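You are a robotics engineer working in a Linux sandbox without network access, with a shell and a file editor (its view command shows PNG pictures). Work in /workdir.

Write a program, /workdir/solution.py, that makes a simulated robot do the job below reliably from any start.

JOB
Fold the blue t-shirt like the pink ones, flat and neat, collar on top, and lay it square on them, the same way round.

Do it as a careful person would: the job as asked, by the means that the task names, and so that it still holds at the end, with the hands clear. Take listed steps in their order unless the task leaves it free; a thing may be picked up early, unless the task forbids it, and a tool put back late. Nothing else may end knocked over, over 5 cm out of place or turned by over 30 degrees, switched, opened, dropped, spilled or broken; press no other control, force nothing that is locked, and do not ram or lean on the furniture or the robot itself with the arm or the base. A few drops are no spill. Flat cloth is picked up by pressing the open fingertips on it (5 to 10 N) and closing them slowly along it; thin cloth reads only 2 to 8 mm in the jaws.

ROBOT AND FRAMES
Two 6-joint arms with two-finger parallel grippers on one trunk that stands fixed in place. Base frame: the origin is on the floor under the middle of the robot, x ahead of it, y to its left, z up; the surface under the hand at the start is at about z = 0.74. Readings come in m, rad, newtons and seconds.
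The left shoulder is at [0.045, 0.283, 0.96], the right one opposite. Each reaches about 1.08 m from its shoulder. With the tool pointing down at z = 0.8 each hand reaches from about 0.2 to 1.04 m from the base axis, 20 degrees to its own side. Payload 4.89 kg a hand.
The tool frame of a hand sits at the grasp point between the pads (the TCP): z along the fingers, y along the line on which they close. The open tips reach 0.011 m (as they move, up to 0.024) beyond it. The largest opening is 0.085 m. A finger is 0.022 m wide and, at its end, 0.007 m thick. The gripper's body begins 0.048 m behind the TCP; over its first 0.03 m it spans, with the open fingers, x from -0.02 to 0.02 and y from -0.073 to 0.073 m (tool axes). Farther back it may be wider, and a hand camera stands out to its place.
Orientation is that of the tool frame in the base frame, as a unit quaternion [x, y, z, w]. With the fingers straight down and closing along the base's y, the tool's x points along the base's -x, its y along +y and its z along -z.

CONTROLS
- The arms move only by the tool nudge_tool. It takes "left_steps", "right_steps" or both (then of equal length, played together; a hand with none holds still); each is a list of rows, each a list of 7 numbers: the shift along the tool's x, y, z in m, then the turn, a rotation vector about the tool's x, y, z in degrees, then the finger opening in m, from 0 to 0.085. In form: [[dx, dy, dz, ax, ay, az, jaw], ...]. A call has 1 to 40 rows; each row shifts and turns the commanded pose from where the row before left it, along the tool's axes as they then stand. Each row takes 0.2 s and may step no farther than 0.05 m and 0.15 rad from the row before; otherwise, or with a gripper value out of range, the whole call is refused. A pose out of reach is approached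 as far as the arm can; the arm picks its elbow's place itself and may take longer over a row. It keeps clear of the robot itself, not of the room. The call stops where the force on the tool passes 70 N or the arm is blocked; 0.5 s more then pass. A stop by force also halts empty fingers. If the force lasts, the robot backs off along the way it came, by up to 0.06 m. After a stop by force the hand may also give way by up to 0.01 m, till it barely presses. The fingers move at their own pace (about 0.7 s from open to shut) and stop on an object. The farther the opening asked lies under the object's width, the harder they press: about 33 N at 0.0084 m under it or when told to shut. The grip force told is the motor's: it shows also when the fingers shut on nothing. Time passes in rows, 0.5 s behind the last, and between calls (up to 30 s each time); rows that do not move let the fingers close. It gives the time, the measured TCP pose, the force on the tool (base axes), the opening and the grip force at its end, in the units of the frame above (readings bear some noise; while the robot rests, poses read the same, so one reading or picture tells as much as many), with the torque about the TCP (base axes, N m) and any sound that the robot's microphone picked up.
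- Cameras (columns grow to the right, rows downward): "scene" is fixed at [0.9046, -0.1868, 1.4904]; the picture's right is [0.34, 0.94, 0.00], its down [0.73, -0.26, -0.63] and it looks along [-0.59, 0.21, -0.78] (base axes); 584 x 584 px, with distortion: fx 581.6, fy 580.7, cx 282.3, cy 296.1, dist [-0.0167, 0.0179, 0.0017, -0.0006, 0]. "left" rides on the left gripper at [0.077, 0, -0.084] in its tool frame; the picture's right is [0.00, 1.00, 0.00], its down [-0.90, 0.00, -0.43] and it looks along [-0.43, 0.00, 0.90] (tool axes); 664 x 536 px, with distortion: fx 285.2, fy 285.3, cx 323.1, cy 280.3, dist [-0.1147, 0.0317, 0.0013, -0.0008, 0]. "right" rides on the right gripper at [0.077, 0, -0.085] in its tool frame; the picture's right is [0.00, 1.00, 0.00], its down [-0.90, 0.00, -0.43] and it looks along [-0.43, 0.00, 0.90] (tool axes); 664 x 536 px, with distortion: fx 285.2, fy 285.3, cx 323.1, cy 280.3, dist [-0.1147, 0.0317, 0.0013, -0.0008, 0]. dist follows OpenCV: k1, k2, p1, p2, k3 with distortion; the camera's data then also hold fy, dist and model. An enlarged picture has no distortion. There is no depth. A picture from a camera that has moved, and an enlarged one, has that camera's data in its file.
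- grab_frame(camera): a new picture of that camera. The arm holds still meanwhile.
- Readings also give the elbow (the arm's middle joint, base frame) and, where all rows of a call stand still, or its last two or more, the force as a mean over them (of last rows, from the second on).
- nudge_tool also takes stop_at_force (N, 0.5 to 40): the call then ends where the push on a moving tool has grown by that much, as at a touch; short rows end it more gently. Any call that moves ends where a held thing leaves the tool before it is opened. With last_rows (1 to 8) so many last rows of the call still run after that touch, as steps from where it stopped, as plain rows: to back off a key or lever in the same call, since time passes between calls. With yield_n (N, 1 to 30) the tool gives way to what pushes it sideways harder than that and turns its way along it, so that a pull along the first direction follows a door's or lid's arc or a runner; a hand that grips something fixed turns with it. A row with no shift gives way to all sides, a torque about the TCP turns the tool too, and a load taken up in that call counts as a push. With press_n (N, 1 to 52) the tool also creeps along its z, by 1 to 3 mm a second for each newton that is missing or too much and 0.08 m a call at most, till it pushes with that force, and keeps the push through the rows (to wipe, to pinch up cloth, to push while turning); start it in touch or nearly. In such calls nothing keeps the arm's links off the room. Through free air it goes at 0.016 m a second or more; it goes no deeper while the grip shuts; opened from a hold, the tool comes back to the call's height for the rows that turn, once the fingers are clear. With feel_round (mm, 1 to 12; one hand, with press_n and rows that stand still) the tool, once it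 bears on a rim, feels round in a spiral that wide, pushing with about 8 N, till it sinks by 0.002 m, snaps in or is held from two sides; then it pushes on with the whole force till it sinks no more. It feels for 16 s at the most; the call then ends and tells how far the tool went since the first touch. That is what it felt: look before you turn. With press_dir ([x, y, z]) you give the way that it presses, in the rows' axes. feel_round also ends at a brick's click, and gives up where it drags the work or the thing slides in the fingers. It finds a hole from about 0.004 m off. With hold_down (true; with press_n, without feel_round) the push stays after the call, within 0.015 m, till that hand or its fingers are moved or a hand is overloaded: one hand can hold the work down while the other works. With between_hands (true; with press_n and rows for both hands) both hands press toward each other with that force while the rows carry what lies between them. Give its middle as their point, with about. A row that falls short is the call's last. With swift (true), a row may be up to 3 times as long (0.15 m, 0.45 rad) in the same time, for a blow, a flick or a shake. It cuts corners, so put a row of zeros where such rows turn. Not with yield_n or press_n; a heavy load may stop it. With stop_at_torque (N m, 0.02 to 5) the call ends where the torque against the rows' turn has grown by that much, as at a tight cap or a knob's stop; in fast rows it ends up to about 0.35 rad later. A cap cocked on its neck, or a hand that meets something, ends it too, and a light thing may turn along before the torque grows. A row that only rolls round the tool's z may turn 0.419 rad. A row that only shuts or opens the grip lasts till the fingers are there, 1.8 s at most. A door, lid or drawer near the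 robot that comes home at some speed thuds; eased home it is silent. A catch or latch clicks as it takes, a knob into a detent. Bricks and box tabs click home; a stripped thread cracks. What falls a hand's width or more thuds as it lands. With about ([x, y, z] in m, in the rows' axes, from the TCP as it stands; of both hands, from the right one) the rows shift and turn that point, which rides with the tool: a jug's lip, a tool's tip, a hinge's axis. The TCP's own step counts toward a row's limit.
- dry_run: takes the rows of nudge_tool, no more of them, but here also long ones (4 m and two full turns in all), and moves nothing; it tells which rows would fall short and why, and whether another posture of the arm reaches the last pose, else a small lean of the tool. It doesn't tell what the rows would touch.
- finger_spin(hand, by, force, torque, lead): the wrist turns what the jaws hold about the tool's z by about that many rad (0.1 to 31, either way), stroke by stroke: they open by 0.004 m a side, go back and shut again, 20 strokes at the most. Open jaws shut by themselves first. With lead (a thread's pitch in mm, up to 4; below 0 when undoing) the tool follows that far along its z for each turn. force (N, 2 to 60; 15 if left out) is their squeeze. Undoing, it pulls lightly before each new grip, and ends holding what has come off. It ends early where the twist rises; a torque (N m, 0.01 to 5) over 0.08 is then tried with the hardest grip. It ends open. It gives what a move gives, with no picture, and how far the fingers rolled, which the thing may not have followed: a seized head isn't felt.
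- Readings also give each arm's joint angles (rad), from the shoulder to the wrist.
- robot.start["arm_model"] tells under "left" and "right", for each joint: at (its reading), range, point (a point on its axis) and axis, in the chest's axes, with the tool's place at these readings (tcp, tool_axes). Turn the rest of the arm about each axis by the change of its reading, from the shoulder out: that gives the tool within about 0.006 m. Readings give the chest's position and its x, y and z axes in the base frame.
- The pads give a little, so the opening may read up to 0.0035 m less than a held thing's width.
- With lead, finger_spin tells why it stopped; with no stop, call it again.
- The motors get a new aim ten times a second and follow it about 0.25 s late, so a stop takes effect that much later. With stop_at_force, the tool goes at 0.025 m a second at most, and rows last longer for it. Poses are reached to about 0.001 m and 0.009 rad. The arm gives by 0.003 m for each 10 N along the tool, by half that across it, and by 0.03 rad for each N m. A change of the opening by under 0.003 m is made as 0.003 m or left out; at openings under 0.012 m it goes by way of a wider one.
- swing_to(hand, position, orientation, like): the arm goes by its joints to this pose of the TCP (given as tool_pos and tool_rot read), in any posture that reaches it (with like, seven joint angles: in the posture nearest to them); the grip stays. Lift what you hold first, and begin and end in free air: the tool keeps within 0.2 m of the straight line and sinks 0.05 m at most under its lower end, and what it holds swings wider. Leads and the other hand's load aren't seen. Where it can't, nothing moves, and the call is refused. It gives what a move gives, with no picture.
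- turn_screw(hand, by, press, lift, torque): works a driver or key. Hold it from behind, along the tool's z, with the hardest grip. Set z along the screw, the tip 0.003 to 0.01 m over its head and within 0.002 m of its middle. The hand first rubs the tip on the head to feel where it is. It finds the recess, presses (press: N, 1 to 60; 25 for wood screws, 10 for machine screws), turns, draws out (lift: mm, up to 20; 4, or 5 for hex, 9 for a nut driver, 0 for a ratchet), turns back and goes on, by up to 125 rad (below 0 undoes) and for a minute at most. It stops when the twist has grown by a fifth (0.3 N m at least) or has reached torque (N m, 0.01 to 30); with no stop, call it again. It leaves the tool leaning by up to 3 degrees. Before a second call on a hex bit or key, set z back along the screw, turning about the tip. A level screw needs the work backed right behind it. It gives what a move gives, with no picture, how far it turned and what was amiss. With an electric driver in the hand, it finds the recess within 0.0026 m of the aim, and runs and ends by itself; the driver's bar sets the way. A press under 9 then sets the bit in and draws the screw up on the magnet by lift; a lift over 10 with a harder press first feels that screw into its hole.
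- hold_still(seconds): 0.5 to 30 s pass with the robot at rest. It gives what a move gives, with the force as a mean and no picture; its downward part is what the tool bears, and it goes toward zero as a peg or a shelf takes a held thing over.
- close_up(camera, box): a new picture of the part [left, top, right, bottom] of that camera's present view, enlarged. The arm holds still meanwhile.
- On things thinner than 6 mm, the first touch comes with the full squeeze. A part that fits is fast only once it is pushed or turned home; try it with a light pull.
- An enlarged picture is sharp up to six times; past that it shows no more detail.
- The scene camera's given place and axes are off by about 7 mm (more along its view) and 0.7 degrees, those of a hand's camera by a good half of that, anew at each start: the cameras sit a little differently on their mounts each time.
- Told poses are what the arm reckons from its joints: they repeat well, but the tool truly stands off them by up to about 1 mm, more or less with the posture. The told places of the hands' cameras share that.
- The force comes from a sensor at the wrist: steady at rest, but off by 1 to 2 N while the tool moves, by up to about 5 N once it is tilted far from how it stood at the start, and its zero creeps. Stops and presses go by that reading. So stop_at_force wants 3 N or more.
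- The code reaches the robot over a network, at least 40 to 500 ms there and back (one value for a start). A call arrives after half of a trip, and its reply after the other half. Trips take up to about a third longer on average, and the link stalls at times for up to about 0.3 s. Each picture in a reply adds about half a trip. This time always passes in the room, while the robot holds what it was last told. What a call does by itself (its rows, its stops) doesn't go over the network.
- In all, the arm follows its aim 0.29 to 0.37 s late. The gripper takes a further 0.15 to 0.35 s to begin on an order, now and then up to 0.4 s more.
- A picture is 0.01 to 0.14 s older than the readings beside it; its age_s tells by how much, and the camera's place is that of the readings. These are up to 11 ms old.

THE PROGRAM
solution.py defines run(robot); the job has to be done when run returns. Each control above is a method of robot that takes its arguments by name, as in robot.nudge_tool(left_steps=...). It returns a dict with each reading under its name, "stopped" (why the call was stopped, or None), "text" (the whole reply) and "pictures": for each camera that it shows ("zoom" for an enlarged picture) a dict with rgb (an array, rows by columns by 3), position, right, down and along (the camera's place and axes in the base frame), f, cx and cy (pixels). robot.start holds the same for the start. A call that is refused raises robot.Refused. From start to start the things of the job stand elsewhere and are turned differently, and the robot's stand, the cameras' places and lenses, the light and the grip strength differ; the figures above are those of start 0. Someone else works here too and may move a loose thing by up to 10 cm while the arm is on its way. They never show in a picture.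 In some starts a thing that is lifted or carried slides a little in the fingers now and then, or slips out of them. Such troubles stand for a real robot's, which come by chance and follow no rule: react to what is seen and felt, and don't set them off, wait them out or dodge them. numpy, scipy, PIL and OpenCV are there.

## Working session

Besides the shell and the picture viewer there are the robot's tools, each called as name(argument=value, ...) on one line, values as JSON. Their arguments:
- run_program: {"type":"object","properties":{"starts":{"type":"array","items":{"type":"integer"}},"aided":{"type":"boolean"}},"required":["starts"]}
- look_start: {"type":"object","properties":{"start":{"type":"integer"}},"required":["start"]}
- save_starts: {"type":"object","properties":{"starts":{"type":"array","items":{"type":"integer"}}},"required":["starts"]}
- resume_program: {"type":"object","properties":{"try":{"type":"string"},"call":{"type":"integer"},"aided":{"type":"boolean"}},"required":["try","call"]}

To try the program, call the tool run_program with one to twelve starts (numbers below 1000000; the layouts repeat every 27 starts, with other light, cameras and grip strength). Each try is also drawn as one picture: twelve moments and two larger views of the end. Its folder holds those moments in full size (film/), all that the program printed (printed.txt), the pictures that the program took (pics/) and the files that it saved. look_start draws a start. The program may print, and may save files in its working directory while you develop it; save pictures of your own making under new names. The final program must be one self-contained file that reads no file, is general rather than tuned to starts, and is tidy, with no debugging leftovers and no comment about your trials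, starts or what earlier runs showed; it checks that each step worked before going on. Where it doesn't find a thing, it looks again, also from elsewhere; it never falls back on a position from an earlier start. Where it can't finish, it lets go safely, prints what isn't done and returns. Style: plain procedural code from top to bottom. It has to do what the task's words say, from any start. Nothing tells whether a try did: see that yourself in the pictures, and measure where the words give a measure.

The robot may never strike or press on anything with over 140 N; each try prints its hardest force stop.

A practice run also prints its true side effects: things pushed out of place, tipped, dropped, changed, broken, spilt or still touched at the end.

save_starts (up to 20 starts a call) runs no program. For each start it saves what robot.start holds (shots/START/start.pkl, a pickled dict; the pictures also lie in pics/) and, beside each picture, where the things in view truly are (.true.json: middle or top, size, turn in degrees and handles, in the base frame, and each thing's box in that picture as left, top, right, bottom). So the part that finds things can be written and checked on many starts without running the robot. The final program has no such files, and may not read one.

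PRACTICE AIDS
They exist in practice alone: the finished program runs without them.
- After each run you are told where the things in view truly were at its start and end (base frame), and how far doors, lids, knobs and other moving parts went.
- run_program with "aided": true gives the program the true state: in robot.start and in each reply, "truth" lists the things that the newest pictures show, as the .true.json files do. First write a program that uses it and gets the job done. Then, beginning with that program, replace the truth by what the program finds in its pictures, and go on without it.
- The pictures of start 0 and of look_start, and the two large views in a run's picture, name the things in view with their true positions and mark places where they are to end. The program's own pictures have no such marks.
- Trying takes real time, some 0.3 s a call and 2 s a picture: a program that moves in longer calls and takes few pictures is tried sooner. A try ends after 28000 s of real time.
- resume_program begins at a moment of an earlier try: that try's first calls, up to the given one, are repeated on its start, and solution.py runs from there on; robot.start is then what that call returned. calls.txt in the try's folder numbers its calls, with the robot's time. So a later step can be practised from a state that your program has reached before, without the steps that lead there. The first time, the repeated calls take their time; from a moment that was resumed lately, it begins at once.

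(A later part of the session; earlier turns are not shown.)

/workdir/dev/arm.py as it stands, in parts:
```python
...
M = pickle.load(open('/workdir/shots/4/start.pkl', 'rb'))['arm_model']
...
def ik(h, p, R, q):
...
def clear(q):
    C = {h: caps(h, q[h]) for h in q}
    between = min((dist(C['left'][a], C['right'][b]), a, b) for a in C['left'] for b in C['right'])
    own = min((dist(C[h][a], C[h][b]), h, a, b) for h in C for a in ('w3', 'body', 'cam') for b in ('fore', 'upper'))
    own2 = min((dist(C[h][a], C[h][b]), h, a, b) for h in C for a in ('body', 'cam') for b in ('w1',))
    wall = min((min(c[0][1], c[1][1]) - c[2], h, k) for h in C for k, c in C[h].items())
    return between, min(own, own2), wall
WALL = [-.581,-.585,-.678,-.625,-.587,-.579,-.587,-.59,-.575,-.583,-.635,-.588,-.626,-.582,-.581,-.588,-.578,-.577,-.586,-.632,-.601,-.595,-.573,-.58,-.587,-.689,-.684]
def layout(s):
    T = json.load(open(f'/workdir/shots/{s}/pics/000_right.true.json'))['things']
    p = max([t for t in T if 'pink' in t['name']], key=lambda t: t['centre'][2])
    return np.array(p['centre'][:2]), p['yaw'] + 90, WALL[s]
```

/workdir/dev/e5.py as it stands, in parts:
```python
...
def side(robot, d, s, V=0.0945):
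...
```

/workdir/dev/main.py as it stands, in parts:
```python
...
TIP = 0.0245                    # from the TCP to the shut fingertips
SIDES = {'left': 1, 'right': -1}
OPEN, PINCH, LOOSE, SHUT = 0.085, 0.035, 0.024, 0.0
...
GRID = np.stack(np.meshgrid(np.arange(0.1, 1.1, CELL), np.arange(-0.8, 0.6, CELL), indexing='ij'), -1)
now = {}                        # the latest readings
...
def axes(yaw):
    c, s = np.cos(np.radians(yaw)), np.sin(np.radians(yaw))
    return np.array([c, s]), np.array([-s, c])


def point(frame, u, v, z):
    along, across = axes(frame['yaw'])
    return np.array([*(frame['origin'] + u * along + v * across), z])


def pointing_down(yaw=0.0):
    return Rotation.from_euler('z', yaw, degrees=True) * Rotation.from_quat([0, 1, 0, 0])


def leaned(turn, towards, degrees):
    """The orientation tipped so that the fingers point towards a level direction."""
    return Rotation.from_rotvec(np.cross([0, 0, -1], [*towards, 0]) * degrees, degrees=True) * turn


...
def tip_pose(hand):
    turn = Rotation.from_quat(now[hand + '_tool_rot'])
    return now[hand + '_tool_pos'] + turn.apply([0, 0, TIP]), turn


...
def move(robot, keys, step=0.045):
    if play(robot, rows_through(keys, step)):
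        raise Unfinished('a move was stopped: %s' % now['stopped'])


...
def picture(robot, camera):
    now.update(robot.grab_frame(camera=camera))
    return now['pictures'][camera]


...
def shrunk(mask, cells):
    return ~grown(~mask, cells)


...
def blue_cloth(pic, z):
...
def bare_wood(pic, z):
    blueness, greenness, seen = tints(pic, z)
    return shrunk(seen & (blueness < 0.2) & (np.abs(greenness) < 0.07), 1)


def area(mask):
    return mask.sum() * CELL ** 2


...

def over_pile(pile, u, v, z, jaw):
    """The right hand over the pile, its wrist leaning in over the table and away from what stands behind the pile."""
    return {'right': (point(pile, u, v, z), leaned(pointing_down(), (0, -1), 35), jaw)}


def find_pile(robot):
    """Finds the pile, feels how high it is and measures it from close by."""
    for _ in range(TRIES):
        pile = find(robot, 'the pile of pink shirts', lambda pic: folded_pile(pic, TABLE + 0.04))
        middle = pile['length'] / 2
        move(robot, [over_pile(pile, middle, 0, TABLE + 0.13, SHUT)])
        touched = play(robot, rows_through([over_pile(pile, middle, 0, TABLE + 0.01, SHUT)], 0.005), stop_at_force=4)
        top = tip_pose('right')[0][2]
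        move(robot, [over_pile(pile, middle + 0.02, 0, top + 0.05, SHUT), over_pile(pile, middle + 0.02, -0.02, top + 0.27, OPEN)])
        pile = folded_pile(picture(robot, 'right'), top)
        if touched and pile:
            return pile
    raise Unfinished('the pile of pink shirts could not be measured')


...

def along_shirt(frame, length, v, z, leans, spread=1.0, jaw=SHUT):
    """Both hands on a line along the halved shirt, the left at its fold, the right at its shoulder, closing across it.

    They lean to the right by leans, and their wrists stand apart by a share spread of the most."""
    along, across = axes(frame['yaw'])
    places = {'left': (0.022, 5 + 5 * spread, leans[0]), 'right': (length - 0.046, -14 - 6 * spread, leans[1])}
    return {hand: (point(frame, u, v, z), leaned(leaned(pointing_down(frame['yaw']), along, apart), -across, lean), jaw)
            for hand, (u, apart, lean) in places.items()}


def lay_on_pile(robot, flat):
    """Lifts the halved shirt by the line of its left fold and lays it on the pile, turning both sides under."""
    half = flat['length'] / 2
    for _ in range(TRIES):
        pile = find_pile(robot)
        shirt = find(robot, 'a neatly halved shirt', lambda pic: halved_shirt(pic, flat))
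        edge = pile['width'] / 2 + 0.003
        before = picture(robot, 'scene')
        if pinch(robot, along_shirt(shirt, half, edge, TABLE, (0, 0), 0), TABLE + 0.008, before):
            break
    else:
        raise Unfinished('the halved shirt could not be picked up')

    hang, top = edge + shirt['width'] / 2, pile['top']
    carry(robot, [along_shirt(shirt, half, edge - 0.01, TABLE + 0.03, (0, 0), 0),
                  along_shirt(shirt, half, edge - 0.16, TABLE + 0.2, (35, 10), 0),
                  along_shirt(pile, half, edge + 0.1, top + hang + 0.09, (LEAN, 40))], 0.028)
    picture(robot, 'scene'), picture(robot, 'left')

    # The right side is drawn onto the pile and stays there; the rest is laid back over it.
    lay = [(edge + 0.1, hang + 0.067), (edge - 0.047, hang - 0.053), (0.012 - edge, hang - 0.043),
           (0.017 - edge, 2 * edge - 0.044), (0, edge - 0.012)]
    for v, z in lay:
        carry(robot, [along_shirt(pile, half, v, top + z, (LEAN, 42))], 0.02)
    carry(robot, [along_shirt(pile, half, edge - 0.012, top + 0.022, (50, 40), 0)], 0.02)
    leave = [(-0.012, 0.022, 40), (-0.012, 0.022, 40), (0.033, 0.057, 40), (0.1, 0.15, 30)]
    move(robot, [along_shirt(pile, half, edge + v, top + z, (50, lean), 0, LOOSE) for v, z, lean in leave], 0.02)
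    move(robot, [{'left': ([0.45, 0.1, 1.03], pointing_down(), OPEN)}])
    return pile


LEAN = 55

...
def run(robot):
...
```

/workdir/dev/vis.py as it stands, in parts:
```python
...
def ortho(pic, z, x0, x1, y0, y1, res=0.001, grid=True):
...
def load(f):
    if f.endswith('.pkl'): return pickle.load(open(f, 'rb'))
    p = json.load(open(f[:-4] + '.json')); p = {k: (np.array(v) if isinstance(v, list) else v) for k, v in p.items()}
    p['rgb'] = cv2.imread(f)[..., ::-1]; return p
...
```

```bash
cd /workdir; cat > dev/mock2.py <<'E'
import sys, pickle, json, numpy as np, inspect
sys.path.insert(0,'/workdir/dev')
import arm, main as M
from scipy.spatial.transform import Rotation as Rot
class Mock:
    class Refused(Exception): pass
    def __init__(s, start, shift=(0,0)):
        s.start=pickle.load(open(f'/workdir/shots/{start}/start.pkl','rb')); s.st={k:v for k,v in s.start.items()}
        s.calls=0; s.wall=arm.WALL[start%27]; s.log=[]
        s.q={h:np.array(s.start[h+'_joint angles'])[arm.J] for h in ('left','right')}
        c,yaw,_=arm.layout(start); c=c+shift; u,v=M.axes(yaw)
        s.pile=dict(origin=c-u*.1145+v*.004,yaw=yaw,length=.219,width=.184)
        T=[t for t in json.load(open(f'/workdir/shots/{start}/pics/000_right.true.json'))['things'] if t['name'].startswith('blue')][0]
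        k=np.array(T['own_corners'])[:,:2]; v=(k[0]-k[1])/np.linalg.norm(k[0]-k[1])
        s.flat=dict(origin=(k[0]+k[1])/2,yaw=np.degrees(np.arctan2(-v[0],v[1])),length=.448,width=.333,span=.516)
        M.flat_shirt=lambda pic:s.flat; M.folded_pile=lambda pic,top:dict(s.pile,top=top); M.has_moved=lambda *a:False
        M.halved_shirt=lambda pic,flat:dict(s.goal,length=.228,width=.333)
        M.blue_cloth=lambda pic,z:M.GRID[...,0]>1.09
    def nudge_tool(s, **kw):
        s.calls+=1; hs=[h for h in s.q if kw.get(h+'_steps')]; n=len(kw[hs[0]+'_steps']); assert 1<=n<=40
        fr=[f for f in inspect.stack() if f.filename.endswith('main.py')]; where=fr[-2]
        if 'goal' in where.frame.f_locals and where.function=='fold_in_half': s.goal=where.frame.f_locals['goal']
        cur={h:(np.array(s.st[h+'_tool_pos']),Rot.from_quat(s.st[h+'_tool_rot'])) for h in hs}; err=(0,); B=O=W=(9,); el=9; dq=0; s.st['stopped']=None; w5=9
        for i in range(n):
            for h in hs:
                r=kw[h+'_steps'][i]; p,R=cur[h]
                assert np.linalg.norm(r[:3])<=0.05 and np.radians(np.linalg.norm(r[3:6]))<=0.15 and 0<=r[6]<=0.085,(h,r)
                cur[h]=p+R.apply(r[:3]),R*Rot.from_rotvec(r[3:6],degrees=True)
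                q,e=arm.ik(h,*cur[h],s.q[h]); dq=max(dq,np.abs(q-s.q[h]).max()); s.q[h]=q; err=max(err,(e,h,i)); el=min(el,q[2]); s.st[h+'_width']=max(r[6],0.006); w5=min(w5,abs(np.sin(q[4])))
            b,o,w=arm.clear(s.q); B=min(B,b); O=min(O,o); W=min(W,w)
            if kw.get('stop_at_force')==4 and (cur['right'][0]+cur['right'][1].apply([0,0,M.TIP]))[2]<0.783: s.st['stopped']='touch'; break
        bad=[]
        if err[0]>0.002: bad.append('REACH %.3f %s'%err[:2])
        if B[0]<0.03: bad.append('between %.3f %s %s'%B)
        if O[0]<0.02: bad.append('own %.3f %s %s %s'%O)
        if W[0]-s.wall<0.025: bad.append('wall %.3f %s %s'%(W[0]-s.wall,*W[1:]))
        if el<0.3: bad.append('elbow %.2f'%el)
        if dq>0.35: bad.append('dq %.2f'%dq)
        if w5<0.2: bad.append('w5 %.2f'%w5)
        if bad: s.log.append('%s:%d#%d %s'%(where.function,where.lineno,s.calls,', '.join(bad)))
        for h in hs: s.st[h+'_tool_pos']=list(np.round(cur[h][0],4)); s.st[h+'_tool_rot']=list(cur[h][1].as_quat())
        s.st['time']+=0.2*n+0.6
        return dict(s.st)
    def grab_frame(s,camera): return dict(s.st,pictures={camera:None})
def one(a):
    st,sets=a
    for k,v in sets.items(): setattr(M,k,v)
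    M.print=lambda *a:None
    m=Mock(st); M.run(m)
    return '%2d pile %s %3.0f wall %.2f goal %s t %.0f'%(st,np.round(arm.layout(st)[0],2),m.pile['yaw'],m.wall,np.round(m.goal['origin'],2),m.st['time'])+''.join('\n     '+l for l in m.log)
if __name__=='__main__':
    from multiprocessing import Pool
    sets={a.split('=')[0]:eval(a.split('=')[1]) for a in sys.argv[1:] if '=' in a}
    L=[int(a) for a in sys.argv[1:] if '=' not in a] or range(27)
    with Pool() as p: print('\n'.join(p.map(one,[(s,sets) for s in L])))
E
nproc; time OMP_NUM_THREADS=1 python3 dev/mock2.py
```

```text
2
 0 pile [ 0.58 -0.39] -21 wall -0.58 goal [0.42 0.02] t 73
     lay_on_pile:383#18 REACH 0.797 right, elbow 0.03, dq 1.86
     lay_on_pile:392#19 REACH 0.768 right, elbow 0.03
     lay_on_pile:392#20 REACH 0.754 right, own 0.008 right w3 fore, elbow 0.03
     lay_on_pile:392#21 REACH 0.769 right, own -0.004 right w3 fore, elbow 0.03
     lay_on_pile:392#22 REACH 0.771 right, own -0.005 right w3 fore, elbow 0.03
     lay_on_pile:392#23 REACH 0.769 right, between 0.007 fing elbow, own -0.002 right w3 fore, elbow 0.03
     lay_on_pile:393#24 REACH 0.777 right, between -0.003 fing elbow, own 0.007 right w3 fore, elbow 0.03
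     lay_on_pile:395#25 REACH 0.805 right, between 0.010 fing elbow, own 0.009 right w3 fore, elbow 0.03
     pat_flat:408#27 REACH 0.953 right, own -0.021 right w3 fore, elbow 0.03
     pat_flat:409#28 REACH 0.962 right, own -0.013 right w3 fore, elbow 0.03
     pat_flat:410#29 REACH 0.962 right, own -0.010 right w3 fore, elbow 0.03
     pat_flat:408#30 REACH 0.960 right, own -0.005 right w3 fore, elbow 0.03
     pat_flat:409#31 REACH 0.936 right, own -0.001 right w3 fore, elbow 0.03
     pat_flat:410#32 REACH 0.908 right, own -0.005 right w3 fore, elbow 0.03
     overhangs:415#33 REACH 0.958 right, own -0.017 right w3 fore, elbow 0.03
 1 pile [ 0.5  -0.44]  -4 wall -0.58 goal [ 0.44 -0.03] t 73
 2 pile [ 0.58 -0.49]  -7 wall -0.68 goal [ 0.43 -0.09] t 74
 3 pile [ 0.55 -0.45] -13 wall -0.62 goal [ 0.43 -0.04] t 73
 4 pile [ 0.5 -0.4]  -5 wall -0.59 goal [ 0.44 -0.  ] t 72
 5 pile [ 0.47 -0.38]   4 wall -0.58 goal [0.43 0.02] t 72
 6 pile [ 0.54 -0.42]  -6 wall -0.59 goal [ 0.46 -0.01] t 72
 7 pile [ 0.54 -0.42] -14 wall -0.59 goal [ 0.43 -0.01] t 72
     lay_on_pile:383#18 elbow 0.21
     lay_on_pile:392#19 elbow 0.30
 8 pile [ 0.54 -0.41]   5 wall -0.57 goal [ 0.44 -0.03] t 72
 9 pile [ 0.45 -0.4 ]   1 wall -0.58 goal [0.43 0.  ] t 73
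10 pile [ 0.53 -0.45]   6 wall -0.64 goal [ 0.45 -0.06] t 73
11 pile [ 0.51 -0.35]  -9 wall -0.59 goal [0.43 0.05] t 72
12 pile [ 0.5  -0.47]   8 wall -0.63 goal [ 0.44 -0.09] t 73
13 pile [ 0.5  -0.41]  -8 wall -0.58 goal [ 0.43 -0.  ] t 73
14 pile [ 0.52 -0.42]  12 wall -0.58 goal [ 0.44 -0.04] t 72
15 pile [ 0.62 -0.4 ]  11 wall -0.59 goal [ 0.44 -0.03] t 72
16 pile [ 0.51 -0.39]  28 wall -0.58 goal [0.44 0.03] t 73
     lay_on_pile:396#26 between -0.000 body cam
17 pile [ 0.52 -0.38]  31 wall -0.58 goal [0.43 0.03] t 72
     lay_on_pile:396#26 between -0.003 body cam
18 pile [ 0.54 -0.44]  -4 wall -0.59 goal [ 0.44 -0.04] t 72
19 pile [ 0.54 -0.48]  -9 wall -0.63 goal [ 0.44 -0.08] t 73
20 pile [ 0.58 -0.38]   2 wall -0.60 goal [0.44 0.  ] t 72
     lay_on_pile:383#18 between 0.029 cam elbow
21 pile [ 0.52 -0.38] -10 wall -0.59 goal [0.45 0.03] t 72
22 pile [ 0.47 -0.36]  -8 wall -0.57 goal [0.42 0.05] t 72
23 pile [ 0.62 -0.44]  -5 wall -0.58 goal [ 0.46 -0.05] t 73
     lay_on_pile:383#18 REACH 0.812 right, own 0.013 right w3 fore, elbow 0.03, dq 1.81
     lay_on_pile:392#19 REACH 0.796 right, own 0.008 right w3 fore, elbow 0.03
     lay_on_pile:392#20 REACH 0.783 right, own -0.012 right w3 fore, elbow 0.03
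     lay_on_pile:392#21 REACH 0.816 right, own -0.023 right w3 fore, elbow 0.03
     lay_on_pile:392#22 REACH 0.823 right, own -0.024 right w3 fore, elbow 0.03
     lay_on_pile:392#23 REACH 0.821 right, between 0.023 body elbow, own -0.019 right w3 fore, elbow 0.03
     lay_on_pile:393#24 REACH 0.824 right, between -0.010 cam elbow, own -0.010 right w3 fore, elbow 0.03
     lay_on_pile:395#25 REACH 0.838 right, between -0.009 cam elbow, own -0.007 right w3 fore, elbow 0.03
     lay_on_pile:396#26 own 0.009 right w3 fore
     pat_flat:408#27 REACH 0.959 right, own -0.030 right w3 fore, elbow 0.03
     pat_flat:409#28 REACH 0.658 right, own -0.058 right w3 upper, dq 2.83
     pat_flat:410#29 REACH 0.672 right, own -0.058 right w3 upper
     pat_flat:408#30 REACH 0.759 right, own -0.059 right w3 upper
     pat_flat:409#31 REACH 0.732 right, own -0.058 right w3 upper
     pat_flat:410#32 REACH 0.750 right, own -0.058 right w3 upper
     overhangs:415#33 REACH 0.793 right, own -0.061 right w3 upper, wall -0.026 right upper, dq 2.50
24 pile [ 0.53 -0.4 ]   7 wall -0.59 goal [ 0.44 -0.03] t 72
25 pile [ 0.37 -0.53]  12 wall -0.69 goal [ 0.44 -0.13] t 76
     lay_on_pile:392#20 between 0.023 w2 upper
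     lay_on_pile:392#21 between 0.010 w2 upper
     lay_on_pile:392#22 between 0.023 w2 upper
     lay_on_pile:392#23 between 0.008 w2 upper
     lay_on_pile:393#24 between 0.016 w3 upper
     lay_on_pile:396#26 between 0.022 body cam
     pat_flat:409#28 REACH 0.023 right
     pat_flat:410#29 REACH 0.017 right
     pat_flat:409#31 REACH 0.048 right
     pat_flat:410#32 REACH 0.030 right
26 pile [ 0.51 -0.53]  -6 wall -0.68 goal [ 0.43 -0.12] t 74
real	0m11.348s
user	0m21.325s
sys	0m0.155s
```

```bash
cd /workdir; cat > dev/k4.py <<'E'
import sys; sys.path.insert(0,'dev')
import numpy as np, arm, pickle, itertools
from main import *
S=pickle.load(open('shots/4/start.pkl','rb'))
def key(fr,v,z,ll,lr,sl,sr):
    al,ac=axes(fr['yaw'])
    return {h:(point(fr,u,v,z),leaned(leaned(pointing_down(fr['yaw']),al,s),-ac,l)) for h,(u,s,l) in dict(left=(.022,sl,ll),right=(.178,sr,lr)).items()}
def ev(s,ll,lr,sl,sr,keys=((.05,.21),(-.085,.22),(-.08,.15),(0,.085),(.085,.022))):
    c,yaw,w=arm.layout(s); fr=dict(origin=c-axes(yaw)[0]*.1145,yaw=yaw)
    q={h:np.array(S[h+'_joint angles'])[arm.J] for h in SIDES}
    cur={h:arm.fk(h,q[h])[:2] for h in q}; out=[]
    first=key(fr,.05,.99,ll,lr,sl,sr)
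    for h in q:
        p0,R0=cur[h][0],Rotation.from_matrix(cur[h][1]); p1,R1=first[h]; p1=p1-R1.apply([0,0,TIP]); wv=(R0.inv()*R1).as_rotvec()
        for t in (.25,.5,.75): q[h],e=arm.ik(h,p0+(p1-p0)*t,R0*Rotation.from_rotvec(wv*t),q[h])
    for v,z in keys:
        k=key(fr,v,.782+z,ll,lr,sl,sr); E=0
        for h in q: q[h],e=arm.ik(h,k[h][0]-k[h][1].apply([0,0,TIP]),k[h][1],q[h]); E=max(E,e)
        if E>.002: return None
        b,o,ww=arm.clear(q); out.append((b[0],o[0],ww[0]-w,q['left'][2],q['right'][2]))
    return np.min(out,0)
def job(s):
    c,yaw,w=arm.layout(s); txt='L%d %s yaw %.0f\n'%(s,np.round(c,2),yaw)
    for ll in (45,55,65,75):
        for t in (-15,-8,0,8,15):
            r=ev(s,ll,42,10+t,-20+t)
            txt+='%26s'%('-' if r is None else '%3.0f %3.0f %3.0f %.1f %.1f |'%(r[0]*1e3,r[1]*1e3,r[2]*1e3,r[3],r[4]))
        txt+=' ll=%d\n'%ll
    return txt
if __name__=='__main__':
    from multiprocessing import Pool
    with Pool() as p: print(''.join(p.map(job,[0,2,4,9,12,15,17,22,23,25,26])))
E
OMP_NUM_THREADS=1 python3 dev/k4.py
```

```text
L0 [ 0.58 -0.39] yaw -21
      82  72  -5 0.7 0.7 |      82  70  15 0.9 0.8 |      80  67  35 1.0 0.9 |      77  64  52 1.1 1.1 |      74  62  65 1.2 1.2 | ll=45
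      85  70  -5 0.9 0.7 |      85  70  15 1.0 0.8 |      82  67  35 1.1 0.9 |      79  64  52 1.2 1.1 |      77  62  65 1.2 1.2 | ll=55
      92  68  -5 0.9 0.7 |      91  68  15 1.0 0.8 |      88  67  35 1.1 0.9 |      85  64  52 1.2 1.1 |      82  59  65 1.3 1.2 | ll=65
     102  67  -5 0.9 0.7 |     100  67  15 1.0 0.8 |      96  62  35 1.1 0.9 |      90  55  52 1.2 1.1 |      83  50  65 1.2 1.2 | ll=75
L2 [ 0.58 -0.49] yaw -7
                         -                         -      64  59  89 0.1 1.2 |      60  58  96 0.4 1.4 |      55  52  96 0.4 1.5 | ll=45
                         -      85  61  75 0.3 1.0 |      82  59  89 0.5 1.2 |      79  58  96 0.6 1.4 |      77  52  96 0.6 1.5 | ll=55
      92  62  60 0.2 0.9 |      91  61  75 0.4 1.0 |      88  59  89 0.6 1.2 |      85  58  96 0.6 1.4 |      82  52  96 0.7 1.5 | ll=65
                         -     100  61  75 0.4 1.0 |      96  58  89 0.5 1.2 |      90  56  96 0.6 1.4 |      83  52  96 0.7 1.5 | ll=75
L4 [ 0.5 -0.4] yaw -5
      82  65  48 0.9 1.2 |      82  63  61 1.0 1.3 |      80  61  73 1.0 1.4 |      77  59  82 1.1 1.5 |      74  58  88 1.1 1.6 | ll=45
      85  65  48 1.0 1.2 |      85  63  61 1.1 1.3 |      82  61  73 1.1 1.4 |      79  59  82 1.2 1.5 |      77  58  88 1.2 1.6 | ll=55
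      92  65  48 1.1 1.2 |      91  61  61 1.1 1.3 |      88  57  73 1.2 1.4 |      85  55  82 1.2 1.5 |      82  54  88 1.2 1.6 | ll=65
     102  55  48 1.1 1.2 |     100  50  61 1.1 1.3 |      96  47  73 1.2 1.4 |      90  46  82 1.2 1.5 |      83  46  88 1.2 1.6 | ll=75
L9 [ 0.45 -0.4 ] yaw 1
      82  62  65 1.0 1.4 |      82  61  75 1.0 1.5 |      77  59  84 1.1 1.6 |      71  58  90 1.1 1.7 |      51  52  89 1.1 1.9 | ll=45
      85  62  65 1.1 1.4 |      85  61  75 1.2 1.5 |      82  59  84 1.2 1.6 |      79  58  90 1.2 1.7 |      58  52  91 1.2 1.9 | ll=55
      92  58  65 1.2 1.4 |      91  55  75 1.2 1.5 |      88  54  84 1.2 1.6 |      85  55  90 1.3 1.7 |      67  52  92 1.2 1.9 | ll=65
     102  47  65 1.2 1.4 |     100  45  75 1.2 1.5 |      96  45  84 1.3 1.6 |      90  47  90 1.3 1.7 |      76  49  92 1.2 1.9 | ll=75
L12 [ 0.5  -0.47] yaw 8
      37  56  54 0.3 1.4 |      32  53  54 0.4 1.5 |      26  45  53 0.4 1.7 |      19  40  53 0.4 1.8 |      15  38  52 0.4 1.9 | ll=45
      83  56  55 0.6 1.4 |      78  53  55 0.6 1.5 |      71  45  55 0.7 1.7 |      62  40  54 0.6 1.8 |      54  38  53 0.6 1.9 | ll=55
      92  56  56 0.7 1.4 |      91  53  56 0.7 1.5 |      88  45  56 0.8 1.7 |      85  40  55 0.7 1.8 |      76  38  54 0.7 1.9 | ll=65
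     102  53  57 0.7 1.4 |     100  53  57 0.7 1.5 |      96  45  56 0.8 1.7 |      90  40  56 0.7 1.8 |      83  38  55 0.7 1.9 | ll=75
L15 [ 0.62 -0.4 ] yaw 11
      36  59  87 0.4 0.9 |      34  58  87 0.5 1.0 |      30  54  86 0.6 1.2 |      26  47  85 0.6 1.4 |      22  43  85 0.6 1.5 | ll=45
      76  59  88 0.6 0.9 |      79  58  88 0.7 1.0 |      76  54  88 0.8 1.2 |      70  47  87 0.8 1.4 |      63  43  86 0.7 1.5 | ll=55
      92  59  89 0.7 0.9 |      91  58  89 0.8 1.0 |      88  54  89 0.8 1.2 |      85  47  88 0.8 1.4 |      82  43  87 0.8 1.5 | ll=65
     102  54  90 0.7 0.9 |     100  52  90 0.8 1.0 |      96  52  89 0.8 1.2 |      90  47  89 0.8 1.4 |      83  43  88 0.8 1.5 | ll=75
L17 [ 0.52 -0.38] yaw 31
       4  43  72 0.7 1.5 |      -1  36  71 0.7 1.6 |      -4  31  63 0.7 1.7 |      -5  31  47 0.6 1.9 |      -3  35  34 0.4 2.0 | ll=45
      50  43  73 0.9 1.5 |      45  36  72 0.9 1.6 |      38  31  71 0.8 1.7 |      32  31  55 0.7 1.9 |      29  35  40 0.6 2.0 | ll=55
      92  43  74 1.0 1.5 |      91  36  73 0.9 1.6 |      82  31  72 0.9 1.7 |      73  31  62 0.8 1.9 |      61  35  46 0.7 2.0 | ll=65
     102  43  74 1.0 1.5 |     100  36  74 1.0 1.6 |      96  31  73 0.9 1.7 |      86  31  66 0.8 1.9 |      67  35  49 0.7 2.0 | ll=75
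L22 [ 0.47 -0.36] yaw -8
      82  68  61 1.2 1.2 |      82  66  74 1.2 1.3 |      80  64  87 1.3 1.4 |      77  61  97 1.3 1.5 |      74  59 104 1.3 1.6 | ll=45
      85  68  61 1.3 1.2 |      85  66  74 1.3 1.3 |      82  64  87 1.4 1.4 |      79  61  97 1.4 1.5 |      77  59 104 1.4 1.6 | ll=55
      92  64  61 1.3 1.2 |      91  59  74 1.4 1.3 |      88  54  87 1.4 1.4 |      85  50  97 1.4 1.5 |      82  49 104 1.5 1.6 | ll=65
     102  54  61 1.3 1.2 |     100  47  74 1.4 1.3 |      96  43  87 1.4 1.4 |      90  41  97 1.4 1.5 |      83  42 104 1.5 1.6 | ll=75
L23 [ 0.62 -0.44] yaw -5
                         -      71  62  22 0.2 0.8 |      71  60  34 0.5 1.0 |      68  58  44 0.6 1.2 |      64  56  47 0.6 1.3 | ll=45
      85  64   8 0.3 0.6 |      85  62  22 0.5 0.8 |      82  60  34 0.6 1.0 |      79  58  44 0.7 1.2 |      77  56  47 0.8 1.3 | ll=55
      92  64   8 0.5 0.6 |      91  62  22 0.6 0.8 |      88  60  34 0.7 1.0 |      85  58  44 0.8 1.2 |      82  56  47 0.8 1.3 | ll=65
     102  64   8 0.4 0.6 |     100  60  22 0.6 0.8 |      96  56  34 0.7 1.0 |      90  54  44 0.8 1.2 |      83  53  47 0.8 1.3 | ll=75
L25 [ 0.37 -0.53] yaw 12
                         -                         -                         -                         -                         - ll=45
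      53  36  55 0.4 1.9 |      40  30  55 0.4 2.0 |      10  27  54 0.3 2.1 |     -15  29  53 0.2 2.2 |                         - ll=55
      68  36  56 0.5 1.9 |      42  30  56 0.5 2.0 |      10  27  55 0.5 2.1 |     -15  29  54 0.4 2.2 |     -39  36  54 0.1 2.3 | ll=65
      76  36  57 0.6 1.9 |      49  30  56 0.6 2.0 |      12  27  56 0.5 2.1 |     -19  29  55 0.4 2.2 |     -45  36  54 0.1 2.3 | ll=75
L26 [ 0.51 -0.53] yaw -6
                         -                         -                         -                         -                         - ll=45
                         -                         -      82  54  56 0.3 1.5 |      79  47  57 0.4 1.7 |      73  43  57 0.4 1.8 | ll=55
                         -      91  58  50 0.3 1.4 |      88  54  56 0.5 1.5 |      85  47  57 0.5 1.7 |      82  43  57 0.5 1.8 | ll=65
                         -     100  58  50 0.3 1.4 |      96  54  56 0.4 1.5 |      90  47  57 0.5 1.7 |      83  43  57 0.5 1.8 | ll=75
```

```bash
cd /workdir; python3 - <<'E'
s=open('dev/main.py').read()
old=s[s.index('def over_pile'):s.index('def find_pile')]
new='''def slanted(frame, hand, lean, spread=1.0):
    """A hand that closes across the frame, its fingers leaning to the right by lean.

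    The left wrist stands nearer to the robot than its fingertips and the right one farther out, by the
    share spread of the most, so that the hands can work side by side. The farther out the frame lies,
    the more both wrists come in."""
    along, across = axes(frame['yaw'])
    inward = np.clip(100 * (frame['origin'][0] - 0.38), -15, 10) * spread
    apart = 5 + 5 * spread if hand == 'left' else -14 - 6 * spread
    return leaned(leaned(pointing_down(frame['yaw']), along, apart + inward), -across, lean)


def over_pile(pile, u, v, z, jaw):
    """The right hand over the pile, with its wrist leaning away from whatever stands to the right of it."""
    turn = leaned(pointing_down(), (1, 0), np.clip(100 * (pile['origin'][0] - 0.42), -15, 0))
    return {'right': (point(pile, u, v, z), leaned(turn, (0, -1), 33), jaw)}


'''
s=s.replace(old,new)
old=s[s.index('def along_shirt'):s.index('def lay_on_pile')]
new='''def along_shirt(frame, length, v, z, leans, spread=1.0, jaw=SHUT):
    """Both hands on a line along the halved shirt, the left near its fold, the right near its shoulder."""
    return {hand: (point(frame, u, v, z), slanted(frame, hand, lean, spread), jaw)
            for hand, u, lean in zip(SIDES, (0.022, length - 0.046), leans)}


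'''
s=s.replace(old,new)
s=s.replace('''                  along_shirt(pile, half, edge + 0.1, top + hang + 0.09, (LEAN, 40))], 0.028)''','''                  along_shirt(pile, half, edge + 0.1, top + hang + 0.085, (50, 20))], 0.028)''')
s=s.replace('''    lay = [(edge + 0.1, hang + 0.067), (edge - 0.047, hang - 0.053),''','''    lay = [(edge - 0.047, hang - 0.053),''')
s=s.replace("LEAN = 55","LEAN = 63")
s=s.replace("(50, 40), 0)], 0.02)","(55, 40))], 0.02)")
s=s.replace("(50, lean), 0, LOOSE)","(55, lean), jaw=LOOSE)")
s=s.replace('''    move(robot, [{'left': ([0.45, 0.1, 1.03], pointing_down(), OPEN)}])''','''    tip, turn = tip_pose('left')
    move(robot, [{'left': (tip + [0, 0.15, 0.04], turn, OPEN)}, {'left': ([0.45, 0.2, 1.03], pointing_down(), OPEN)}])''')
open('dev/main.py','w').write(s)
E
OMP_NUM_THREADS=1 python3 dev/mock2.py | grep -B1 '^    '
```

```text
(no output)
```

```bash
cd /workdir; cat > dev/wrap.py <<'E'


# ---- dev wrapper
import time as _time
_D = {}
def _truth(tag):
    T = now.get('truth') or []
    pk = [t for t in T if 'pink' in t['name']]
    if pk:
        p = max(pk, key=lambda t: t['centre'][2])
        if p['centre'][2] > 0.76: _D['pile'] = p
    b = [t for t in T if t['name'].startswith('blue')]
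    if b and 'pile' in _D:
        p = _D['pile']; u, v = axes(p['yaw'] + 90); t = b[0]
        P = np.array(t['own_corners'] + [t['neck']]) - [*p['centre'][:2], 0.782]
        print('  T', tag, ' '.join('%s(%d,%d,%d)' % (n, 1e3 * q[:2] @ u, 1e3 * q[:2] @ v, 1e3 * q[2]) for n, q in zip(('hL', 'hR', 'sR', 'sL', 'neck'), P)), 'top %d' % (1e3 * (t['top_z'] - 0.782)))
def _log(name, fmt):
    f = globals()[name]
    def g(*a, **k):
        r = f(*a, **k); s = fmt(r)
        if s: print(name, s)
        return r
    globals()[name] = g
def _fr(r):
    return 'None' if not r else ' '.join('%s=%s' % (k[:3], np.round(v, 1 if k == 'yaw' else 3)) for k, v in r.items())
_w = lambda r=None: 't%.0f w %.1f %.1f' % (now['time'], 1e3 * now['left_width'], 1e3 * now['right_width'])
_log('halved_shirt', _fr); _log('find_pile', _fr); _log('flat_shirt', _fr)
_log('pinch', lambda r: '%s %s' % (r, _w())); _log('has_moved', lambda r: 'MOVED' if r else '')
_carry = carry
def carry(*a, **k):
    try: _carry(*a, **k)
    finally: _D.setdefault('w', []).append('%.1f/%.1f' % (1e3 * now['left_width'], 1e3 * now['right_width']))
_pat = pat_flat
def pat_flat(robot, pile):
    picture(robot, 'scene'); _truth('laid')
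    _pat(robot, pile)
_run = run
def run(robot):
    t0 = _time.time(); now.update(robot.start); _truth('start')
    _run(robot)
    print('widths', *_D.get('w', [])); _truth('end')
    if 'pile' in _D:
        c = np.array(_D['pile']['centre'][:2]); yaw = _D['pile']['yaw'] + 90; u, v = axes(yaw)
        P = GRID[blue_cloth(now['pictures']['right'], 0.794)] - c if 'right' in now['pictures'] else None
        if P is not None and len(P): print('vs true box u %d..%d v %d..%d' % tuple(1e3 * x for x in ((P @ u).min(), (P @ u).max(), (P @ v).min(), (P @ v).max())))
        move(robot, [{'right': ([*(c + [0.05, 0.1]), 1.15], tip_pose('right')[1], OPEN)}])
        move(robot, [{'left': ([*(c + [-0.08, 0.2]), 0.84], leaned(pointing_down(-60), axes(-70)[0], 55), OPEN)}])
        picture(robot, 'left')
    print('real %.0f s' % (_time.time() - t0))
E
cat dev/main.py dev/wrap.py > solution.py; python3 -c "import ast;ast.parse(open('solution.py').read())"
```

```text
(no output)
```

run_program(starts=[54,77,79], aided=true)

```text
start 54: the program ran to its end; ended at 64 s after 45 calls; force stops 0; side effects: none; picture: runs/018_start54/film.png
truly, at the start (base frame, m): blue t-shirt middle [0.599, -0.039, 0.742], its own corners (two of the hem, then the upper outer ends) [[0.341, 0.082, 0.742], [0.402, -0.245, 0.742], [0.759, -0.265, 0.743], [0.665, 0.23, 0.743]], the middle of its top edge [0.798, -0.001, 0.742], 100% lying open; folded pink t-shirt middle [0.577, -0.392, 0.771], turned -111.0 degrees; folded pink t-shirt middle [0.587, -0.388, 0.75], turned -114.0 degrees; floral cloth middle [0.844, 0.425, 0.766], its own corners [[0.887, 0.38, 0.74], [0.797, 0.286, 0.758], [0.712, 0.505, 0.74], [0.859, 0.607, 0.74]], 29% lying open
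truly, at the end (base frame, m): blue t-shirt middle [0.599, -0.039, 0.742], its own corners (two of the hem, then the upper outer ends) [[0.341, 0.082, 0.742], [0.402, -0.245, 0.742], [0.759, -0.266, 0.742], [0.665, 0.23, 0.742]], the middle of its top edge [0.798, -0.001, 0.742], 100% lying open; folded pink t-shirt middle [0.577, -0.392, 0.771], turned -111.0 degrees; folded pink t-shirt middle [0.587, -0.388, 0.75], turned -114.0 degrees
  T start hL(-390,357,-40) hR(-216,74,-40) sR(124,183,-39) sL(-140,612,-39) neck(66,444,-40) top -34
flat_shirt ori=[ 0.375 -0.083] yaw=10.7 len=0.445 wid=0.331 spa=0.515
has_moved MOVED
pinch False t13 w 35.6 35.3
flat_shirt ori=[ 0.375 -0.083] yaw=10.8 len=0.445 wid=0.33 spa=0.514
has_moved MOVED
pinch False t28 w 35.6 34.7
flat_shirt ori=[ 0.375 -0.083] yaw=10.7 len=0.445 wid=0.331 spa=0.514
has_moved MOVED
pinch False t42 w 35.6 34.7
flat_shirt ori=[ 0.375 -0.083] yaw=10.9 len=0.445 wid=0.331 spa=0.514
has_moved MOVED
pinch False t57 w 35.3 35.3
The shirt does not lie folded on the pile: the outspread shirt could not be picked up
widths
  T end hL(-390,357,-40) hR(-216,74,-40) sR(124,182,-40) sL(-140,612,-40) neck(66,444,-40) top -35
real 141 s

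start 77: the program ran to its end; ended at 61 s after 45 calls; force stops 0; side effects: none; picture: runs/018_start77/film.png
truly, at the start (base frame, m): blue t-shirt middle [0.665, -0.038, 0.742], its own corners (two of the hem, then the upper outer ends) [[0.412, 0.094, 0.742], [0.46, -0.236, 0.742], [0.814, -0.271, 0.743], [0.743, 0.228, 0.743]], the middle of its top edge [0.866, -0.009, 0.742], 100% lying open; folded pink t-shirt middle [0.625, -0.439, 0.771], turned -95.0 degrees; folded pink t-shirt middle [0.635, -0.44, 0.75], turned -97.0 degrees; floral cloth middle [0.894, 0.425, 0.766], its own corners [[0.937, 0.38, 0.74], [0.847, 0.286, 0.758], [0.762, 0.505, 0.74], [0.909, 0.607, 0.74]], 29% lying open
truly, at the end (base frame, m): blue t-shirt middle [0.665, -0.038, 0.742], its own corners (two of the hem, then the upper outer ends) [[0.412, 0.094, 0.742], [0.46, -0.236, 0.742], [0.814, -0.272, 0.743], [0.743, 0.228, 0.742]], the middle of its top edge [0.866, -0.009, 0.742], 100% lying open; folded pink t-shirt middle [0.625, -0.439, 0.771], turned -95.0 degrees; folded pink t-shirt middle [0.635, -0.44, 0.75], turned -97.0 degrees
  T start hL(-258,512,-40) hR(-182,187,-40) sR(173,183,-39) sL(59,674,-39) neck(202,449,-40) top -33
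flat_shirt ori=[ 0.433 -0.073] yaw=7.6 len=0.444 wid=0.331 spa=0.513
has_moved MOVED
pinch False t13 w 35.5 35.2
flat_shirt ori=[ 0.433 -0.073] yaw=7.7 len=0.443 wid=0.331 spa=0.511
has_moved MOVED
pinch False t26 w 34.7 34.7
flat_shirt ori=[ 0.433 -0.073] yaw=7.7 len=0.443 wid=0.331 spa=0.511
has_moved MOVED
pinch False t40 w 35.2 35.5
flat_shirt ori=[ 0.433 -0.073] yaw=7.6 len=0.443 wid=0.331 spa=0.513
has_moved MOVED
pinch False t54 w 35.5 35.5
The shirt does not lie folded on the pile: the outspread shirt could not be picked up
widths
  T end hL(-258,512,-40) hR(-182,187,-40) sR(173,182,-39) sL(59,674,-40) neck(202,449,-40) top -34
real 139 s

start 79: the program ran to its end; ended at 71 s after 45 calls; force stops 0; side effects: none; picture: runs/018_start79/film.png
truly, at the start (base frame, m): blue t-shirt middle [0.503, -0.117, 0.742], its own corners (two of the hem, then the upper outer ends) [[0.251, 0.016, 0.742], [0.297, -0.314, 0.742], [0.652, -0.351, 0.743], [0.582, 0.149, 0.743]], the middle of its top edge [0.704, -0.089, 0.742], 100% lying open; folded pink t-shirt middle [0.371, -0.53, 0.771], turned -78.0 degrees; folded pink t-shirt middle [0.382, -0.517, 0.75], turned -81.0 degrees; floral cloth middle [0.744, 0.325, 0.766], its own corners [[0.787, 0.28, 0.74], [0.697, 0.186, 0.758], [0.612, 0.405, 0.74], [0.759, 0.507, 0.74]], 29% lying open
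truly, at the end (base frame, m): blue t-shirt middle [0.503, -0.117, 0.742], its own corners (two of the hem, then the upper outer ends) [[0.251, 0.016, 0.742], [0.297, -0.314, 0.742], [0.652, -0.351, 0.742], [0.582, 0.149, 0.742]], the middle of its top edge [0.704, -0.089, 0.742], 100% lying open; folded pink t-shirt middle [0.371, -0.53, 0.771], turned -78.0 degrees; folded pink t-shirt middle [0.382, -0.517, 0.75], turned -81.0 degrees
  T start hL(-3,559,-40) hR(-27,226,-40) sR(312,116,-39) sL(347,620,-39) neck(417,362,-40) top -34
flat_shirt ori=[ 0.279 -0.146] yaw=7.5 len=0.444 wid=0.329 spa=0.513
has_moved MOVED
pinch False t15 w 34.7 34.7
flat_shirt ori=[ 0.279 -0.146] yaw=7.6 len=0.444 wid=0.329 spa=0.513
has_moved MOVED
pinch False t31 w 34.7 34.7
flat_shirt ori=[ 0.279 -0.146] yaw=7.6 len=0.444 wid=0.329 spa=0.513
has_moved MOVED
pinch False t46 w 34.7 35.6
flat_shirt ori=[ 0.28  -0.146] yaw=7.6 len=0.446 wid=0.328 spa=0.513
has_moved MOVED
pinch False t62 w 35.6 35.6
The shirt does not lie folded on the pile: the outspread shirt could not be picked up
widths
  T end hL(-3,559,-40) hR(-27,226,-40) sR(312,116,-40) sL(347,620,-40) neck(417,362,-40) top -35
real 151 s
```

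```bash
cd /workdir; ls runs/018_start54/pics | grep png | head -12; cat > dev/p4.py <<'E'
import sys,glob; sys.path.insert(0,'dev')
from main import *
import vis
ims=[]
for d in ('54','77','79'):
    fs=sorted(glob.glob(f'runs/018_start{d}/pics/*_scene.png'))[1:3]
    a,b=map(vis.load,fs)
    m=blue_cloth(a,.744); w=bare_wood(b,.744)
    o=lambda p:vis.ortho(p,.744,0.1,1.1,-.8,.6,.002,False)[:500,:700]
    A,B=o(a).copy(),o(b).copy()
    f=lambda m:m[::-1,::-1]
    cs,_=cv2.findContours(f(m).astype(np.uint8),0,1); cv2.drawContours(A,cs,-1,(0,0,255))
    B[f(shrunk(m,1)&w)]=(0,0,255)
    ims.append(np.hstack([A,B])); print(area(shrunk(m,1)&w))
cv2.imwrite('dev/m.png',np.vstack(ims))
E
python3 dev/p4.py
```

```text
000_left.png
000_right.png
000_scene.png
002_right.png
004_right.png
005_scene.png
010_scene.png
014_right.png
016_right.png
017_scene.png
022_scene.png
026_right.png
0.006496
0.001156
0.03446
```

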